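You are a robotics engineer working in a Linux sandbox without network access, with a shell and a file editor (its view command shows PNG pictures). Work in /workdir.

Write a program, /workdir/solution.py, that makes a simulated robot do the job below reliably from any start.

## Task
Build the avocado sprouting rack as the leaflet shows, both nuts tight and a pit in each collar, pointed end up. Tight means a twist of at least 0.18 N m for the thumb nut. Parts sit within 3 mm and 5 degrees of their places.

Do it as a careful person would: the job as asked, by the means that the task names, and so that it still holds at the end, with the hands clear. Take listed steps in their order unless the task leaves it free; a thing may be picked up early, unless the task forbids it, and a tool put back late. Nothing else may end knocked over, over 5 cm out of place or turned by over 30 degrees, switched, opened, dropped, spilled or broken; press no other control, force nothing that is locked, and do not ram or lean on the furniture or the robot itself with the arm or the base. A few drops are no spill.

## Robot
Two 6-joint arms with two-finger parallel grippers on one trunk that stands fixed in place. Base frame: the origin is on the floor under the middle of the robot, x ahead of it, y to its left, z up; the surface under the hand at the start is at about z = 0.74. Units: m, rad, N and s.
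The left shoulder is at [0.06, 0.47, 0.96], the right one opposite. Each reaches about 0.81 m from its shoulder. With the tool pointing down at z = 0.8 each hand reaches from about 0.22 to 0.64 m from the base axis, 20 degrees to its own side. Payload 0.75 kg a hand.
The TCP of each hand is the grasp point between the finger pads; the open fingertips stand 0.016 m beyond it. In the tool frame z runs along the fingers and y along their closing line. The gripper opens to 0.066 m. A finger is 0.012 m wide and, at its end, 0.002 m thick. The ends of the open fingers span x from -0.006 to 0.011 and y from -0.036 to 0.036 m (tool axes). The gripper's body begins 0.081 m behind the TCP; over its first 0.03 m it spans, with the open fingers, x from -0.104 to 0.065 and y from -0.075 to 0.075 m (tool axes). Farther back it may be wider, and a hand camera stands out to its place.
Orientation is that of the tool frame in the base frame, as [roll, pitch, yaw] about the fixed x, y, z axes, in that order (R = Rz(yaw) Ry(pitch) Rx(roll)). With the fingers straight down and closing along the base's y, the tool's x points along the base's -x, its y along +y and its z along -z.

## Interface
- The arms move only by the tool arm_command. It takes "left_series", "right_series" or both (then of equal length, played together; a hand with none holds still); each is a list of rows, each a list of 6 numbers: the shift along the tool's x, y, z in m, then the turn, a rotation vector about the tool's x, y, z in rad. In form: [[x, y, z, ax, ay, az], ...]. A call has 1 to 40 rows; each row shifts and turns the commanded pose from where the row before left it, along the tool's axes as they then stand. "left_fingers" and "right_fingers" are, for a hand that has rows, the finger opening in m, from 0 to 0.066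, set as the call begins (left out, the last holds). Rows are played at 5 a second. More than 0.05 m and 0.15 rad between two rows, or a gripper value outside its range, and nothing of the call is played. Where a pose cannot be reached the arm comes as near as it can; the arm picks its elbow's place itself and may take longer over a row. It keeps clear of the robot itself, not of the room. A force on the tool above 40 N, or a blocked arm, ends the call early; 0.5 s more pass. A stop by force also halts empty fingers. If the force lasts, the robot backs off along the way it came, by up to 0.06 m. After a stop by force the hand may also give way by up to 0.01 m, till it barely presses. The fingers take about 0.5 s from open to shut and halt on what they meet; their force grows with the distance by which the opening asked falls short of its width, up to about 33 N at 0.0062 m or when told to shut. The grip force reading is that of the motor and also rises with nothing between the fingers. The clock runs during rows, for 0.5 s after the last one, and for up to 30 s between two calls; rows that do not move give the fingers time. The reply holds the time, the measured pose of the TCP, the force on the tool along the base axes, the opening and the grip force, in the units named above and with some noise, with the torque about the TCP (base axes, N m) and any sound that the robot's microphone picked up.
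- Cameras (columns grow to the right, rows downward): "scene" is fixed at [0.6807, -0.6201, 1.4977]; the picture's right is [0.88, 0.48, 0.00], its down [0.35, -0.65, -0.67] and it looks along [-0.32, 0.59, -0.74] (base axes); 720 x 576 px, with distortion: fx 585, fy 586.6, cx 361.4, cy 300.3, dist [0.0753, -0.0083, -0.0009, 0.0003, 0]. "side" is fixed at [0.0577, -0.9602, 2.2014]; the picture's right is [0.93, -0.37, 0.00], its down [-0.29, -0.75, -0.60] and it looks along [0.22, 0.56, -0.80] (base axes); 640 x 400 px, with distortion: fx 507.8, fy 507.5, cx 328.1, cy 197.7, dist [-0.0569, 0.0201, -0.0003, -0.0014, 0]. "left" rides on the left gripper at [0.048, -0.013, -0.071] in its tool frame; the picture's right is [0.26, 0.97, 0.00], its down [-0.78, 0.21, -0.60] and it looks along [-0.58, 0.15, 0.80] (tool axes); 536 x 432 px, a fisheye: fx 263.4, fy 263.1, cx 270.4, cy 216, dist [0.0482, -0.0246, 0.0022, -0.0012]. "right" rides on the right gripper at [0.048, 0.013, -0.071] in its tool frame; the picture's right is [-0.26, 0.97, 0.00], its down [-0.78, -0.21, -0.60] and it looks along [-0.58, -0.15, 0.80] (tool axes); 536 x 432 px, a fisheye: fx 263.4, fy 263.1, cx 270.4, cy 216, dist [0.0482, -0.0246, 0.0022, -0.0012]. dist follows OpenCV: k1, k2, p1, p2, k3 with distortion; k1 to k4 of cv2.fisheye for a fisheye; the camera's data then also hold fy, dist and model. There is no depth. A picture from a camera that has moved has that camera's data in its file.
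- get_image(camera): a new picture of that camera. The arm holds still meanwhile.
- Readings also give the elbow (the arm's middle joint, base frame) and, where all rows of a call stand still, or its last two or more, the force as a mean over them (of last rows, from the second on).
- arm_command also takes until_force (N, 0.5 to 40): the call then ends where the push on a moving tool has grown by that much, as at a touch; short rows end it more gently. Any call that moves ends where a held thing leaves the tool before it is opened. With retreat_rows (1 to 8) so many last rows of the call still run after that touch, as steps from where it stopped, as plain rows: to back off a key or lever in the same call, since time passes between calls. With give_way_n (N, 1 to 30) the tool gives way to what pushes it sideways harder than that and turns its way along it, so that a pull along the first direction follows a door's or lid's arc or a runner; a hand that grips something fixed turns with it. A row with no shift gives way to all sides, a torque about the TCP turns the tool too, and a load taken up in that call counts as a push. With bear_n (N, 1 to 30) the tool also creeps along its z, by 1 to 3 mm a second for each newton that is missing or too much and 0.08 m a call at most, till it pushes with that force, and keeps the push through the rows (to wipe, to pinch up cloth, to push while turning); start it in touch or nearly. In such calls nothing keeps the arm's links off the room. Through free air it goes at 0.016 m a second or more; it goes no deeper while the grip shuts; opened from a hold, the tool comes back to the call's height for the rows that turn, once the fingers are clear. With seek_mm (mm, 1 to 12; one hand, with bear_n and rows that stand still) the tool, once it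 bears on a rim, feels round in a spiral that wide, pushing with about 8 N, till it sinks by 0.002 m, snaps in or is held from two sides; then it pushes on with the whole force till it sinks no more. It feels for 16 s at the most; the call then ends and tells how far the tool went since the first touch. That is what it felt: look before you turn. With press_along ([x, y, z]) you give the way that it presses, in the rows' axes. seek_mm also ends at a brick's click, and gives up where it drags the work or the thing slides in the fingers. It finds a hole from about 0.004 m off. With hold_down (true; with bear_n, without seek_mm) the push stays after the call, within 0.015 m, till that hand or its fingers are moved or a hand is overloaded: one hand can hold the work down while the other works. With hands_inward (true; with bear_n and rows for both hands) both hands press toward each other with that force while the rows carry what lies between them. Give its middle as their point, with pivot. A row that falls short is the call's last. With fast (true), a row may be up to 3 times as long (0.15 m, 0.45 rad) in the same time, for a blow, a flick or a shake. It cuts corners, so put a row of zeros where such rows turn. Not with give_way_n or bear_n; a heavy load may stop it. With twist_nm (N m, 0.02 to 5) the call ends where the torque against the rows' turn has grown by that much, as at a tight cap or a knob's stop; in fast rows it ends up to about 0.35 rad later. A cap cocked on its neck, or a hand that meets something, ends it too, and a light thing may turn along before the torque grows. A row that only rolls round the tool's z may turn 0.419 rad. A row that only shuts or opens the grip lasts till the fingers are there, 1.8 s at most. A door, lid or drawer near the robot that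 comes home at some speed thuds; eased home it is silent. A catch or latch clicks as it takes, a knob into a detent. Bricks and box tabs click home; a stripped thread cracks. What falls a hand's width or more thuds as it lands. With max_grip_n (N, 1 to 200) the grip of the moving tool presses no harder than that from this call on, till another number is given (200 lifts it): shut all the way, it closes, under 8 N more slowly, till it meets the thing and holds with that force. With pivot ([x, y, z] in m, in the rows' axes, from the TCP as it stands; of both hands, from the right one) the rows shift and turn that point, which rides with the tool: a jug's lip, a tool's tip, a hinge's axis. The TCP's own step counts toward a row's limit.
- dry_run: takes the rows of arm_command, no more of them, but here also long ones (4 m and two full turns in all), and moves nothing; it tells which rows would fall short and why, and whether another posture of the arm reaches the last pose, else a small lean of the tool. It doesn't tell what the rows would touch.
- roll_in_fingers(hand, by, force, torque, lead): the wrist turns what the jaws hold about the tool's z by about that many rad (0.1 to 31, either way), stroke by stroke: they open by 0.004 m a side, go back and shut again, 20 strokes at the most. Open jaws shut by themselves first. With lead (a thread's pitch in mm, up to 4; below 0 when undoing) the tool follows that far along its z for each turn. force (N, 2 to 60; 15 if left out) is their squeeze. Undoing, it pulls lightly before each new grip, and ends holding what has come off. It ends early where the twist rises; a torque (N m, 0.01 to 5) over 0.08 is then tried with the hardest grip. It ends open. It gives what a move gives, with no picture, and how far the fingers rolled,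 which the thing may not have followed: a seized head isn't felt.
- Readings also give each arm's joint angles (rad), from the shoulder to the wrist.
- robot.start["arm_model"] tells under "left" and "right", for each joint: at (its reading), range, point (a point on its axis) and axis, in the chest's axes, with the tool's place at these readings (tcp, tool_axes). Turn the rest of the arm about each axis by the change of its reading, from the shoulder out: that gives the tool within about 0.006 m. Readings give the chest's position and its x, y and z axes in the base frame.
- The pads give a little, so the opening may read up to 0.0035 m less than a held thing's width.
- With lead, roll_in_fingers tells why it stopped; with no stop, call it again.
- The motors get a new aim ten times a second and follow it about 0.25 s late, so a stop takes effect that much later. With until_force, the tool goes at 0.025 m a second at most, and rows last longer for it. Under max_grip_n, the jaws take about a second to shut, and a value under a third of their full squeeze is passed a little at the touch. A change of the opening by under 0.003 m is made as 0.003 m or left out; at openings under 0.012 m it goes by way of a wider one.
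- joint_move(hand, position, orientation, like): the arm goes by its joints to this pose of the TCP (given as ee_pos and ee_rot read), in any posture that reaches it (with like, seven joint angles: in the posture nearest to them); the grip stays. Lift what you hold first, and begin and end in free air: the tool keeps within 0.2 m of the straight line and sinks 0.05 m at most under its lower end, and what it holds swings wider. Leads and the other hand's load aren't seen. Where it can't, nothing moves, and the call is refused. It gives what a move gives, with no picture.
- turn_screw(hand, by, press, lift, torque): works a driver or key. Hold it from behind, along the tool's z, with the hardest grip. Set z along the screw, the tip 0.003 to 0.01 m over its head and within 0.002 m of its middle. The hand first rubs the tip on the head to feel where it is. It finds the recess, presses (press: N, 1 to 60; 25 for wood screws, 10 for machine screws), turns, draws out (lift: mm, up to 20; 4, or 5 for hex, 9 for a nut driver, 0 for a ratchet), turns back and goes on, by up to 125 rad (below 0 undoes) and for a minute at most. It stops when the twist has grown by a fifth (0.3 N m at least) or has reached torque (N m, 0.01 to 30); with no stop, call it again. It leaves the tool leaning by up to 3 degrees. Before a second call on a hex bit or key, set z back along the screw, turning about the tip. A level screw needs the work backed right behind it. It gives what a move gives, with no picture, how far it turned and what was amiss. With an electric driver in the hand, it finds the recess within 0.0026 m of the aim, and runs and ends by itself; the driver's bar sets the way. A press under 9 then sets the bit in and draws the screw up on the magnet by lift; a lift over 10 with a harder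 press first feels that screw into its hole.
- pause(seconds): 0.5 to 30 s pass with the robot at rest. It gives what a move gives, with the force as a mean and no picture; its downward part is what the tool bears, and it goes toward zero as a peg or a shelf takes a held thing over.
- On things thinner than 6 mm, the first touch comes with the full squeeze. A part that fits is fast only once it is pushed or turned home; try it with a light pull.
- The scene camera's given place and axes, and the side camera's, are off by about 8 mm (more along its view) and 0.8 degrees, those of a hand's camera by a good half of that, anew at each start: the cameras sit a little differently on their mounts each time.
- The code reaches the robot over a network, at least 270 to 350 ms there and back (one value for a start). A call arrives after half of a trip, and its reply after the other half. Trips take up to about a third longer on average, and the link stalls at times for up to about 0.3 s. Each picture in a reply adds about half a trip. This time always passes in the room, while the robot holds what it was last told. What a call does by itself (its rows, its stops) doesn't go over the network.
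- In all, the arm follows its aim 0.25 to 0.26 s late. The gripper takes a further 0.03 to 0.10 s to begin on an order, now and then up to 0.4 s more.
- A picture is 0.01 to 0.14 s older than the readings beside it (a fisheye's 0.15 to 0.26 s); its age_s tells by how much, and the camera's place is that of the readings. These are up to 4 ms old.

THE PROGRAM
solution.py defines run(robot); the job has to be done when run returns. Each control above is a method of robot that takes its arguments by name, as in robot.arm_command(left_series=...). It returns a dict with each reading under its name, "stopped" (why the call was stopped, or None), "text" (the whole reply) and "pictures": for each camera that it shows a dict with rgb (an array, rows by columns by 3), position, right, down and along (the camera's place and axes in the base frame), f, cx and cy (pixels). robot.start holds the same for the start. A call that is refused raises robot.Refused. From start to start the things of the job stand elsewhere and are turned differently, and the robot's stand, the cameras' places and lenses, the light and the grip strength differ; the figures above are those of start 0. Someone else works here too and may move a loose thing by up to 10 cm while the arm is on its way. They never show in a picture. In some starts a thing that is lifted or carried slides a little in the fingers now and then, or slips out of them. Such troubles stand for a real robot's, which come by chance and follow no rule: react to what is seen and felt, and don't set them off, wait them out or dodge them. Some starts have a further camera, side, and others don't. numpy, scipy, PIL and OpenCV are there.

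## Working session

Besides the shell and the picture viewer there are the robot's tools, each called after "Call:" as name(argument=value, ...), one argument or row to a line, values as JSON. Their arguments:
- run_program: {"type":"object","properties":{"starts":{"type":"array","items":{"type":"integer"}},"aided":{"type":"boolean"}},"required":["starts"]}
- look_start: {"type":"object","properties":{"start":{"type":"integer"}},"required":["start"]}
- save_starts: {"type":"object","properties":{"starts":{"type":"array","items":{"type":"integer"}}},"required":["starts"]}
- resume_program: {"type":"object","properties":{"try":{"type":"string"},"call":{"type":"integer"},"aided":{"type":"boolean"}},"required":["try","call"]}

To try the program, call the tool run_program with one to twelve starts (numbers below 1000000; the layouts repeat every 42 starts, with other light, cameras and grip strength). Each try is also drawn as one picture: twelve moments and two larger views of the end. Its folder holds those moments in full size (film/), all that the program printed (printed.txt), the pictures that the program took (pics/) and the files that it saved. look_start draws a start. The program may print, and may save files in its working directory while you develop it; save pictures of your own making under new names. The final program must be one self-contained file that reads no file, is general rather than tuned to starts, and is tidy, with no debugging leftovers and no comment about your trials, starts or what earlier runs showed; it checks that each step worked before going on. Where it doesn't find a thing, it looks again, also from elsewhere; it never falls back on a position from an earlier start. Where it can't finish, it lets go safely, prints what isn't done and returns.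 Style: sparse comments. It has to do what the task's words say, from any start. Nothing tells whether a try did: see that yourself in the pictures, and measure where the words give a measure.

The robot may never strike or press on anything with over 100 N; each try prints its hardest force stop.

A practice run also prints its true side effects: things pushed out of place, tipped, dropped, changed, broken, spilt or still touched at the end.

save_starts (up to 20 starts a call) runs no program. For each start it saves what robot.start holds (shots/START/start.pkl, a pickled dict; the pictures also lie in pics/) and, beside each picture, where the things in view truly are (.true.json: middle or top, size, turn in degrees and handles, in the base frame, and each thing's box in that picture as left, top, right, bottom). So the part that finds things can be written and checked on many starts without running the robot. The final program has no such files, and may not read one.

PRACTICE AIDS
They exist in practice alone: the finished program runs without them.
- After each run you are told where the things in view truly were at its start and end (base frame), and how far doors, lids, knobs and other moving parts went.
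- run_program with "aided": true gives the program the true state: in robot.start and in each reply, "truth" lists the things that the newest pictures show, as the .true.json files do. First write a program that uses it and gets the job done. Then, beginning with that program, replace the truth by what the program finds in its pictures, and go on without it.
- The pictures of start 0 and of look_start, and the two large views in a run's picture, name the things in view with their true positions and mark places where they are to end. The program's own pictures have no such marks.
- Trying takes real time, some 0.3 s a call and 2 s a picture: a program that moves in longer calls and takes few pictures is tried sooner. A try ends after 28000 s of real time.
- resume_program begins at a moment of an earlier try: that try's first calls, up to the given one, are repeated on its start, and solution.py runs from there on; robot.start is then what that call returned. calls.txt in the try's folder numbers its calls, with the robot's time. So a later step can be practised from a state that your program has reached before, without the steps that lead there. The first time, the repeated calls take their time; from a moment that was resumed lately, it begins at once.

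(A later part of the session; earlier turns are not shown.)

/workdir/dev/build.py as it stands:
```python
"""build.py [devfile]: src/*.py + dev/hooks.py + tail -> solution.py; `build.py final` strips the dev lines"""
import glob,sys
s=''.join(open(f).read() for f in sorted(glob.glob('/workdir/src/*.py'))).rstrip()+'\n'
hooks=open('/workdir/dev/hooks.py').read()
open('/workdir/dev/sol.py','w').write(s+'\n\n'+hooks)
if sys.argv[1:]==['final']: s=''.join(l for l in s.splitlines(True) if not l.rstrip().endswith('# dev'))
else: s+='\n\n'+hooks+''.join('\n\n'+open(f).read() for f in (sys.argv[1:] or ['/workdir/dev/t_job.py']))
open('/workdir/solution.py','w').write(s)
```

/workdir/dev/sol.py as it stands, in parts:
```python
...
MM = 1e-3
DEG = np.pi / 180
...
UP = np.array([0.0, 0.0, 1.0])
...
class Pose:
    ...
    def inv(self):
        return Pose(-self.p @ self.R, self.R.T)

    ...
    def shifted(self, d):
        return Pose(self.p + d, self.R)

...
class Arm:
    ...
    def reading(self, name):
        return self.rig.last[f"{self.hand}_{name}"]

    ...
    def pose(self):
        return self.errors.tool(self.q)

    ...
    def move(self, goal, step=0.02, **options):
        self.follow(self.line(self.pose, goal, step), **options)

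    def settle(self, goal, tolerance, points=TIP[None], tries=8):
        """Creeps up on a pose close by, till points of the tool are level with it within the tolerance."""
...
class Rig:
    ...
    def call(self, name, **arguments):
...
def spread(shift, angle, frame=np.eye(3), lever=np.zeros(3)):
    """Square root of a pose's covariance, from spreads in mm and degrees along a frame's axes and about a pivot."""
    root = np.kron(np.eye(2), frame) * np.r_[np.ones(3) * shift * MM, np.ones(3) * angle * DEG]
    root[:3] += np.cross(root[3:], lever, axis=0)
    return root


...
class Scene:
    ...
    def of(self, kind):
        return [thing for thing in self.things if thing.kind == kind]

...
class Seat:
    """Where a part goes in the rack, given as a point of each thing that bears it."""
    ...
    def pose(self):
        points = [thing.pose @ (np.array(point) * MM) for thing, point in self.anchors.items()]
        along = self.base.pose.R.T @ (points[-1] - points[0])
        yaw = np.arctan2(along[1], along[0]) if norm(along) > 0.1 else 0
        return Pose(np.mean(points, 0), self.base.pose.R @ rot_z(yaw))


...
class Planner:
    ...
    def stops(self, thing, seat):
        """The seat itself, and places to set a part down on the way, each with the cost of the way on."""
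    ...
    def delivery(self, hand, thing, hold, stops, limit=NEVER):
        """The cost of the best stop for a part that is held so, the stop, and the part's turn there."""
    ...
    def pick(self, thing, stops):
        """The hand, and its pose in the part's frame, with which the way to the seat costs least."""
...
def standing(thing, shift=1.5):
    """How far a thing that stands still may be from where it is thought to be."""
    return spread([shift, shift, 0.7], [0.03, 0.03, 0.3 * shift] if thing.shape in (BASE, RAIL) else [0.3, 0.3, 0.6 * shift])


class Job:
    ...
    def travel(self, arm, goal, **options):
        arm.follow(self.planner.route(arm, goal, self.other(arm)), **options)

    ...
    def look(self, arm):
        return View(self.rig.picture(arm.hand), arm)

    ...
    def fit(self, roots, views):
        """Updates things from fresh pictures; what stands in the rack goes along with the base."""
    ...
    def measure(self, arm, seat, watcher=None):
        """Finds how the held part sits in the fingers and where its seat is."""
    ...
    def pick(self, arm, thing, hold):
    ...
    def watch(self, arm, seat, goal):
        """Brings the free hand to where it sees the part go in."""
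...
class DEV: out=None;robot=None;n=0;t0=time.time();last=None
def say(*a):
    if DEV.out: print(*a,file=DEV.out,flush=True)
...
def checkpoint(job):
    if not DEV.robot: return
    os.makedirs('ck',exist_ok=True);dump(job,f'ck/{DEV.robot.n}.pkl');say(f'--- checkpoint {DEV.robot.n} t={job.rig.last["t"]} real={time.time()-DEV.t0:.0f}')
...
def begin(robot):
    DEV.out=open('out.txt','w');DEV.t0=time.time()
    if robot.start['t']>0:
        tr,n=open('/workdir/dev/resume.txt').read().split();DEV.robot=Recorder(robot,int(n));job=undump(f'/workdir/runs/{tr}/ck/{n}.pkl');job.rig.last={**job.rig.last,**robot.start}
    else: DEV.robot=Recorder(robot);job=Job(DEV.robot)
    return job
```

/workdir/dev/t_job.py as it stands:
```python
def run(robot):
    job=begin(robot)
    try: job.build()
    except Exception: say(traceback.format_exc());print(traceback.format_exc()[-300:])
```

```bash
cd /workdir && cat runs/017*/out.txt | grep -v route | cut -c1-230
```

```text
--- checkpoint 194 t=418.8 real=0
pick rail by right cost 7.0 tilt 20 heading 10
      fit#196 rail 0.86/247/0.86 [-0.2 0.3 0.7] [-0.0 0.0 0.0]
      settled 0 [0.9 0.9 3. ]
      settled 1 [0.7 0.4 0.7]
    shut 0.0209 33.0 [1.  0.6 1.6]
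  deliver rail by right to [405. -30. 823.] cost 0.4
      fit#205 post 0.76/156/0.84 [0.7 -0.6 -0.7] [0.0 0.1 -1.9] | post 0.73/143/0.77 [0.5 0.0 -1.0] [-0.2 0.4 -0.2] | rail 0.77/446/0.87 [2.3 -0.2 0.7] [-0.1 -0.3 -0.2]
      settled 0 [0.8 0.8 2.8 0.5 0.8 1.9]
      fit#208 post 0.77/144/0.81 [0.2 -0.4 -0.4] [0.1 0.1 -0.4] | post 0.74/121/0.69 [0.1 -0.2 -0.2] [0.0 0.1 0.3] | rail 0.77/447/0.88 [-0.0 -0.0 -0.0] [-0.0 0.0 0.0]
      settled 6 [-0.3 -0.2 -1.6  0.  -0.2 -1.3]
    sunk to 15: [1.  0.7 2.1] [0.6, 0.1, 0.1]
    sunk to -2: [0.3 0.7 1.6] [-0.2, 0.3, 0.9]
      fit#219 post 0.79/101/0.78 [0.1 -0.1 0.1] [-0.0 0.2 -0.2] | post 0.75/77/0.30 [0.5 0.1 -0.4] [0.1 -0.3 -0.5] | rail 0.78/451/0.87 [-0.0 -0.0 -1.1] [-0.9 -0.7 0.0]
    gap [1.4 1. ]
      fit#224 rail 0.79/466/0.89 [-0.2 1.1 1.2] [-0.1 0.0 0.2]
  placed off [-0.2  1.1  1.2] [-0.1  0.   0.2]
--- checkpoint 225 t=475.1 real=47
```

```bash
cd /workdir && cat > dev/t_x.py <<'EOF'
def st(a,m): say(m,'#%d'%DEV.robot.n,(a.pose.p/MM).round(1),round(a.pose.yaw/DEG),'w',a.width,'g',a.reading('grip_force'),'F',a.reading('contact_force'),'T',a.reading('torque'),'lead',(a.lead*1e3).round())
def run(robot):
    job=begin(robot);a=job.arms['right'];o=job.arms['left'];S=job.scene;base=S.of('base')[0];post=job.placed['post',152]
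    try:
        nut=min(S.of('nut'),key=lambda t:abs(t.pose.p[1]))
        seat=Seat(base,{post:(0,0,87)},10,.7);stops=job.planner.stops(nut,seat)
        cost,hand,hold=job.planner.pick(nut,stops);say(cost,hand,hold.lean/DEG)
        job.pick(a,nut,hold)
        cost,seat,turned=job.planner.delivery(a.hand,nut,a.hold,stops)
        goal=lambda h:(seat.pose@turned@a.hold).shifted(UP*h)
        job.travel(a,goal(.022));w=job.watch(a,seat,goal);job.measure(a,seat,w)
        a.move(goal(.015),.005);a.settle(goal(.015),1.4*MM,a.hold.inv@np.zeros((1,3)),3);job.measure(a,seat,w)
        a.settle(goal(.013),.6*MM,a.hold.inv@np.zeros((1,3)));say('hold',a.hold.inv.p/MM,180-a.hold.lean/DEG)
        for h in (.008,.005):
            a.move(goal(h),.003,free=False);st(a,'down');job.measure(a,seat,w);say('   nut',(nut.pose.p-seat.pose.p)/MM)
        checkpoint(job)
        for k in range(2):
            job.rig.call('roll_in_fingers',hand='right',by=6.3,force=15,lead=1.0);st(a,'rolled')
            a.held=None
            job.fit({nut:spread([1,1,3],1),post:standing(post)},[job.look(a),job.look(o)]);say('   nut',(nut.pose.p-seat.pose.p)/MM)
    except Exception: say(traceback.format_exc()[-300:])
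EOF
python3 dev/build.py dev/t_x.py; echo "017_start0 225" > dev/resume.txt
```

```text
(no output)
```

Call:
resume_program(
  try="017_start0",
  call=225,
)

```text
start 0: the program ran to its end; ended at 577 s after 27 calls; force stops 0; side effects: none; picture: runs/018_start0/film.png
truly, at the start (base frame, m): slate rack base middle [0.409, -0.024, 0.751], turned -93.0 degrees; walnut rail middle [0.563, -0.025, 0.746], turned -79.0 degrees; rack post middle [0.403, -0.293, 0.797], turned -87.0 degrees; rack post middle [0.408, -0.373, 0.797], turned -87.0 degrees; glass vase middle [0.483, -0.286, 0.799], turned 3.0 degrees; yellow pit collar middle [0.503, 0.206, 0.754], turned 115.0 degrees; avocado pit middle [0.358, 0.332, 0.766], turned -5.0 degrees; glass vase middle [0.488, -0.371, 0.799], turned 3.0 degrees; blue pit collar middle [0.34, 0.249, 0.754], turned -5.0 degrees; avocado pit middle [0.433, 0.326, 0.766], turned -5.0 degrees; glass vase middle [0.552, -0.271, 0.799], turned -86.0 degrees; white pit collar middle [0.585, 0.226, 0.754], turned -5.0 degrees; avocado pit middle [0.508, 0.319, 0.766], turned -5.0 degrees; glass vase middle [0.573, -0.366, 0.799], turned 3.0 degrees; red pit collar middle [0.422, 0.241, 0.754], turned -5.0 degrees; avocado pit middle [0.582, 0.312, 0.766], turned -5.0 degrees
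truly, at the end (base frame, m): slate rack base middle [0.409, -0.024, 0.751], turned -93.0 degrees; walnut rail middle [0.409, -0.024, 0.828], turned -93.0 degrees; rack post middle [0.401, -0.175, 0.795], turned -94.0 degrees; glass vase middle [0.483, -0.286, 0.799], turned 3.0 degrees; yellow pit collar middle [0.503, 0.206, 0.754], turned 115.0 degrees; avocado pit middle [0.358, 0.332, 0.766], turned -5.0 degrees; glass vase middle [0.488, -0.371, 0.799], turned 3.0 degrees; blue pit collar middle [0.34, 0.249, 0.754], turned -5.0 degrees; avocado pit middle [0.433, 0.326, 0.766], turned -5.0 degrees; glass vase middle [0.552, -0.271, 0.799], turned -86.0 degrees; white pit collar middle [0.585, 0.226, 0.754], turned -5.0 degrees; avocado pit middle [0.508, 0.319, 0.766], turned -5.0 degrees; glass vase middle [0.573, -0.366, 0.799], turned 3.0 degrees; red pit collar middle [0.422, 0.241, 0.754], turned -5.0 degrees; avocado pit middle [0.582, 0.312, 0.766], turned -5.0 degrees; thumb nut middle [0.401, -0.175, 0.848], turned 29.0 degrees
```

```bash
cd /workdir && cat runs/018*/out.txt | grep -v route | cut -c1-400
```

```text
0.12225961214410463 right 180.0
      fit#227 nut 0.71/94/0.31 [-0.1 0.3 -0.7] [-0.1 -0.3 -0.1]
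      settled 0 [ 0.5 -1.6  1.3]
      settled 0 [ 0.3 -0.2  1.1]
    shut 0.0252 12.5 [0.2 0.1 1.9]
      fit#235 post 0.80/63/0.26 [-1.1 -0.5 0.2] [0.1 -0.3 0.5] | nut 0.77/125/0.43 [-0.8 -1.0 2.4] [-2.2 2.1 -0.5]
      settled 0 [ 0.6  0.6 -0.9]
      fit#238 post 0.79/68/0.35 [0.4 -0.2 0.4] [-0.0 -0.1 0.0] | nut 0.75/128/0.50 [0.1 0.0 -0.1] [-0.2 -0.2 0.1]
      settled 2 [-0.2  0.4  0.5]
hold [ 1.9075 -0.2042 25.7682] 2.906314125175612
down #241 [ 396.9 -181.8  869.3] -139 w 0.0252 g 12.2 F [0.3, 0.3, 1.1] T [-0.03, 0.09, 0.05] lead [-3. 12.  7.  1.  4.  0.]
      fit#243 post 0.88/62/0.33 [0.1 0.2 -0.2] [-0.1 -0.0 -0.1] | nut 0.78/126/0.53 [-0.0 0.0 0.1] [0.3 0.0 0.3]
   nut [ 1.4034 -0.4154  9.0751]
down #244 [ 397.  -181.5  866.2] -139 w 0.0252 g 12.6 F [-0.4, -0.3, 1.6] T [0.08, -0.07, 0.0] lead [ 4. 11.  7.  0.  1.  6.]
      fit#246 post 0.88/60/0.39 [0.0 -0.3 -0.3] [0.0 0.2 -0.4] | nut 0.77/126/0.50 [-0.3 -0.2 0.1] [-2.3 3.0 -0.0]
   nut [ 0.3033 -0.6507  6.357 ]
--- checkpoint 246 t=515.7 real=40
   [#247 roll_in_fingers] None ['fingers rolled: 6.301', 'strokes: 4']
rolled #247 [ 397.2 -181.3  866.3] -138 w 0.04 g 0.0 F [-0.8, -1.0, -0.7] T [-0.07, 0.02, 0.04] lead [ 2.  6. 15.  5. -9.  4.]
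      fit#249 nut 0.68/158/0.49 [-1.1 -0.2 -1.0] [1.2 -0.3 -0.1] | post 0.76/59/0.32 [-0.3 0.4 0.2] [-0.0 -0.2 -2.0]
   nut [-0.2926 -0.5076  5.5234]
   [#250 roll_in_fingers] None ['fingers rolled: 6.301', 'strokes: 4']
rolled #250 [ 397.4 -183.2  864.8] -138 w 0.0389 g 0.2 F [0.4, 0.2, -1.0] T [-0.03, 0.05, 0.03] lead [ 6.  5. 11.  4. -7. 15.]
      fit#252 nut 0.71/160/0.54 [0.2 -0.2 -1.4] [0.3 -0.0 -0.2] | post 0.74/60/0.29 [-0.1 -0.4 0.2] [-0.1 -0.1 -0.1]
   nut [ 0.0265 -0.3024  3.9369]
```

```bash
cd /workdir && ls && wc -l src/*.py dev/*.py && cat src/a_geom.py src/b_errors.py src/c_arm.py
```

```text
cache
dev
pics
runs
shots
solution.py
src
start0
tmp
   159 src/a_geom.py
    43 src/b_errors.py
   139 src/c_arm.py
   111 src/d_view.py
   150 src/e_slam.py
   121 src/f_shapes.py
    20 src/f_shapez.py
    94 src/g_fit.py
   129 src/h_find.py
    83 src/i_scene.py
   147 src/j_plan.py
   211 src/k_job.py
     8 dev/build.py
    12 dev/c2.py
    11 dev/cache.py
    34 dev/colstat.py
    16 dev/d1.py
    25 dev/d2.py
    17 dev/d3.py
    17 dev/d4.py
    43 dev/fake.py
    11 dev/fingerfit.py
    41 dev/fingerfit2.py
    66 dev/hooks.py
    51 dev/kinfit.py
    20 dev/label.py
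    42 dev/lib0.py
    10 dev/m1.py
    45 dev/measure.py
    26 dev/offl.py
     8 dev/ov.py
    15 dev/plot.py
    12 dev/rec.py
    19 dev/servoid.py
    38 dev/servoid2.py
    71 dev/sfm.py
  1473 dev/sol.py
    20 dev/t_common.py
    15 dev/t_id.py
     4 dev/t_job.py
    19 dev/t_show.py
     4 dev/t_survey.py
    19 dev/t_wrist.py
    21 dev/t_x.py
     7 dev/tn.py
    63 dev/util.py
    14 dev/x.py
  3724 total
"""Builds the avocado sprouting rack: posts, rail, nuts, vases, collars, pits."""
import collections
import copy
import functools
import itertools

import cv2
import numpy as np
from scipy.linalg import block_diag
from scipy.spatial import KDTree
from scipy.spatial.transform import Rotation

MM = 1e-3
DEG = np.pi / 180
TABLE = 0.74
UP = np.array([0.0, 0.0, 1.0])
SIDE = {"right": 1, "left": -1}
OTHER = {"right": "left", "left": "right"}
OPEN = 0.066


class Failed(Exception):
    """A step that did not work."""


# ---------------------------------------------------------------- geometry

def norm(v):
    return np.linalg.norm(v, axis=-1)


def unit(v):
    return v / (norm(v)[..., None] + 1e-12)


def turn(v):
    return cv2.Rodrigues(np.asarray(v, float))[0]


def turn_of(R):
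    return Rotation.from_matrix(R).as_rotvec()


def rot_y(a):
    c, s = np.cos(a), np.sin(a)
    return np.array([[c, 0, s], [0, 1, 0], [-s, 0, c]])


def rot_z(a):
    c, s = np.cos(a), np.sin(a)
    return np.array([[c, -s, 0], [s, c, 0], [0, 0, 1]])


def wrap(a, period=2 * np.pi):
    return (a + period / 2) % period - period / 2


class Pose:
    def __init__(self, p=(0, 0, 0), R=np.eye(3)):
        self.p, self.R = np.array(p, float), np.array(R, float)

    def __matmul__(self, other):
        if isinstance(other, Pose):
            return Pose(self.p + self.R @ other.p, self.R @ other.R)
        return np.asarray(other) @ self.R.T + self.p

    @property
    def inv(self):
        return Pose(-self.p @ self.R, self.R.T)

    @property
    def yaw(self):
        return np.arctan2(self.R[1, 0], self.R[0, 0])

    @property
    def lean(self):
        return np.arccos(np.clip(self.R[2, 2], -1, 1))

    def shifted(self, d):
        return Pose(self.p + d, self.R)

    def plus(self, x):
        return Pose(self.p + x[:3], turn(x[3:]) @ self.R)

    def minus(self, other):
        return np.r_[self.p - other.p, turn_of(self.R @ other.R.T)]


def upright(p, yaw=0.0):
    return Pose(p, rot_z(yaw))


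def tool_pose(p, heading, tilt=0.0):
    """Fingers down, leaning by tilt towards the heading in which the hand camera looks."""
    return Pose(p, rot_z(heading) @ rot_y(np.pi - tilt))


# ---------------------------------------------------------------- kinematics

UPPER_ARM = np.array([0.06, 0.0, 0.3])
FOREARM = 0.3
HAND = 0.1997
Q_LOW = np.array([-3.0, -1.7, 0.3, -3.0, -1.75, -2.95])
Q_HIGH = np.array([3.0, 1.17, 3.0, 3.0, 2.1, 2.95])


def shoulder(hand):
    return np.array([0.06, -0.47 * SIDE[hand], 0.96])


def chain(hand, q):
    """Tool pose, and a point on and the direction of each joint's axis."""
    R0 = rot_z(q[0])
    R1 = R0 @ rot_y(q[1])
    R2 = R1 @ rot_y(q[2])
    R3 = R2 @ rot_z(q[3])
    R4 = R3 @ rot_y(q[4])
    s = shoulder(hand)
    e = s + R1 @ UPPER_ARM
    w = e + R2[:, 2] * FOREARM
    axes = np.array([UP, R1[:, 1], R2[:, 1], R3[:, 2], R4[:, 1], R4[:, 2]])
    return Pose(w + R4[:, 2] * HAND, R4 @ rot_z(q[5])), np.array([s, s, e, w, w, w]), axes


def forward(hand, q):
    return chain(hand, q)[0]


def inverse(hand, pose, near=None):
    """Joint angles with the elbow up, or None out of reach."""
    w = pose.p - pose.R[:, 2] * HAND - shoulder(hand)
    a, d = norm(UPPER_ARM), norm(w)
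    cos = (d * d - a * a - FOREARM ** 2) / (2 * a * FOREARM)
    if abs(cos) >= 1:
        return None
    bend, offset = np.arccos(cos), np.arctan2(UPPER_ARM[0], UPPER_ARM[2])
    q0 = np.arctan2(w[1], w[0])
    q1 = np.arctan2(norm(w[:2]), w[2]) - np.arctan2(FOREARM * np.sin(bend), a + FOREARM * cos) - offset
    q2 = bend + offset
    M = (rot_z(q0) @ rot_y(q1 + q2)).T @ pose.R
    q = np.array([q0, q1, q2, np.arctan2(M[1, 2], M[0, 2]), np.arccos(np.clip(M[2, 2], -1, 1)),
                  np.arctan2(M[2, 1], -M[2, 0])])
    if near is not None:
        flipped = q * [1, 1, 1, 1, -1, 1] + [0, 0, 0, np.pi, 0, np.pi]
        q = min((near + wrap(c - near) for c in (q, flipped)), key=lambda c: norm(c - near))
    return q


def weight_torque(hand, q):
    tool, points, axes = chain(hand, q)
    masses = ((1, 0.8, 0.3 * points[1] + 0.7 * points[2]), (2, 0.75, 0.4 * points[2] + 0.6 * points[3]),
              (5, 0.8, points[3] + tool.R @ [-0.01, 0, 0.085]))
    torque = np.zeros(6)
    for link, mass, centre in masses:
        arm = centre - points
        torque += (np.arange(6) <= link) * 9.81 * mass * (axes[:, 1] * arm[:, 0] - axes[:, 0] * arm[:, 1])
    return torque


class ArmErrors:
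    """Joint offsets, bending under weight and the camera's seat: what separates reading and truth."""

    SPREAD = np.r_[[0.025, 0.012, 0.012, 0.06, 0.04, 0.04], [1e-4, 0.001, 0.002, 0.01, 0.01, 1e-4],
                   [0.005] * 3, [0.007] * 3]

    def __init__(self, hand, start):
        self.hand, self.x = hand, np.zeros(len(self.SPREAD))
        self.expected, self.spread = self.x.copy(), self.SPREAD.copy()
        self.nominal_mount = tool_reading(start, hand).inv @ camera_reading(start["pictures"][hand])

    def bend(self, q):
        return self.x[:6] + self.x[6:12] * weight_torque(self.hand, q)

    def tool(self, q):
        return forward(self.hand, q + self.bend(q))

    def joints(self, pose, near):
        q = inverse(self.hand, pose, near)
        return None if q is None else q - self.bend(q)

    @property
    def mount(self):
        return self.nominal_mount.plus(self.x[12:18])

    def camera(self, q):
        return self.tool(q) @ self.mount

    def camera_slopes(self, q):
        tool, points, axes = chain(self.hand, q + self.bend(q))
        joints = np.vstack([np.cross(axes, tool @ self.mount.p - points).T, axes.T])
        return np.hstack([joints, joints * weight_torque(self.hand, q), np.kron(np.eye(2), tool.R)])


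def tool_reading(reply, hand):
    return Pose(reply[f"{hand}_ee_pos"], Rotation.from_euler("xyz", reply[f"{hand}_ee_rot"]).as_matrix())


def camera_reading(picture):
    axes = np.array([picture["right"], picture["down"], picture["along"]]).T
    return Pose(picture["position"], Rotation.from_matrix(axes).as_matrix())


# ---------------------------------------------------------------- motion

TIP = np.array([3.4, 0, 15.7]) * MM
FRICTION = np.array([3.5, 9.0, 7.0, 1.0, 0.5, 2.5]) * 1e-3
SAG = np.array([0.0, 2.6, 2.6, 8.0, 8.0, 0.0]) * 1e-3


class Arm:
    """One arm, commanded in true poses; what its motors read is mapped through the calibration."""

    def __init__(self, rig, hand):
        self.rig, self.hand = rig, hand
        self.errors = ArmErrors(hand, rig.last)
        self.order = self.q - self.sag(self.q)
        self.held = self.hold = self.white = None

    def reading(self, name):
        return self.rig.last[f"{self.hand}_{name}"]

    @property
    def q(self):
        a, s = self.reading("joint angles"), SIDE[self.hand]
        rough = np.array([s * a[0], a[1], a[3], s * a[4], a[5], s * a[6]])
        q = inverse(self.hand, tool_reading(self.rig.last, self.hand), rough)
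        return rough if q is None else q

    @property
    def pose(self):
        return self.errors.tool(self.q)

    @property
    def width(self):
        return self.reading("grip_width")

    @property
    def lead(self):
        """How far the motors' aim lies ahead of the joints: taken up by friction, or pressing."""
        return self.order - self.q + self.sag(self.q)

    @property
    def body(self):
        return Thing("hand", gripper(round(self.width / MM)), self.pose)

    def bulk(self):
        """Points on the hand and on what it holds, in the tool frame, and the room that each needs."""
        hand = self.body.shape
        load = self.hold.inv @ self.held.shape.hull if self.held else np.zeros((0, 3))
        return np.vstack([hand.points, load]), np.r_[hand.room, np.zeros(len(load))]

    def sag(self, q):
        return SAG * weight_torque(self.hand, q)

    def joints(self, pose, near=None):
        q = self.errors.joints(pose, self.q if near is None else near)
        if q is None:
            raise Failed(f"out of the {self.hand} arm's reach")
        return q

    def line(self, start, goal, step):
        change, path = goal.minus(start), [self.q]
        n = int(np.ceil(max(norm(change[:3]) / step, norm(change[3:]) / (4 * step), 1e-6)))
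        for i in range(1, n + 1):
            path.append(self.joints(start.plus(change * i / n), path[-1]))
        return path[1:]

    def send(self, orders, fingers=None, **options):
        rows = []
        for a, b in zip([self.order, *orders], orders):
            n = 1 + int(max(abs(forward(self.hand, b).minus(forward(self.hand, a))) / np.repeat([0.026, 0.08], 3)))
            poses = [forward(self.hand, a + (b - a) * i / n) for i in range(n + 1)]
            rows += [[float(v) for v in np.r_[s.p, turn_of(s.R)]] for s in (c.inv @ d for c, d in zip(poses, poses[1:]))]
        if fingers is not None:
            options[f"{self.hand}_fingers"] = float(np.clip(fingers, 0, OPEN))
        self.order = orders[-1]
        for first in range(0, len(rows), 40):
            reply = self.rig.call("arm_command", **{f"{self.hand}_series": rows[first:first + 40]}, **options)
            if reply["stopped"]:
                self.order = self.q - self.sag(self.q)
                raise Failed(f"the {self.hand} arm was stopped: {reply['stopped']}")
        return reply

    def follow(self, path, free=True, **options):
        """Runs through joint angles, leading each joint by its friction."""
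        q, lead, orders = self.q, np.clip(self.lead, -FRICTION, FRICTION), []
        for ahead in path:
            lead = np.clip(lead + 8 * (ahead - q), -FRICTION, FRICTION)
            q = ahead
            orders.append(q + lead - self.sag(q))
        self.send(orders + orders[-1:], **options)
        if free:
            self.rest()

    def rest(self):
        """In free air no more than friction can hold a joint back."""
        self.order = self.order - self.lead + np.clip(self.lead, -1.3 * FRICTION - 0.003, 1.3 * FRICTION + 0.003)

    def move(self, goal, step=0.02, **options):
        self.follow(self.line(self.pose, goal, step), **options)

    def settle(self, goal, tolerance, points=TIP[None], tries=8):
        """Creeps up on a pose close by, till points of the tool are level with it within the tolerance."""
        lead = np.clip(self.lead, -FRICTION, FRICTION)
        for _ in range(tries):
            if norm((goal @ points - self.pose @ points) * [1, 1, 0.35]).max() < tolerance:
                break
            error = self.joints(goal) - self.q
            wanted = np.where(abs(error) > 1.5e-3, np.sign(error) * FRICTION, lead)
            self.send([self.order + 0.7 * error + 0.8 * (wanted - lead)] * 2)
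            lead = wanted
        say('      settled', _, ((self.pose @ points - goal @ points) / MM).round(1).ravel())  # dev

    def relax(self):
        """Stops pressing, without moving."""
        self.send([self.q - self.sag(self.q) + np.clip(self.lead, -FRICTION, FRICTION) * 0.3] * 2)

    def fingers(self, width, rows=3, **options):
        return self.send([self.order] * rows, fingers=width, **options)


class Rig:
    """The robot and its latest readings."""

    def __init__(self, robot):
        self.robot, self.last = robot, robot.start
        self.arms = {hand: Arm(self, hand) for hand in SIDE}

    def call(self, name, **arguments):
        reply = getattr(self.robot, name)(**arguments)
        if "left_ee_pos" in reply:
            self.last = reply
            for arm in self.arms.values():
                if arm.held:
                    arm.held.pose = arm.pose @ arm.hold.inv
        return reply

    def picture(self, camera):
        return self.call("get_image", camera=camera)["pictures"][camera]
```

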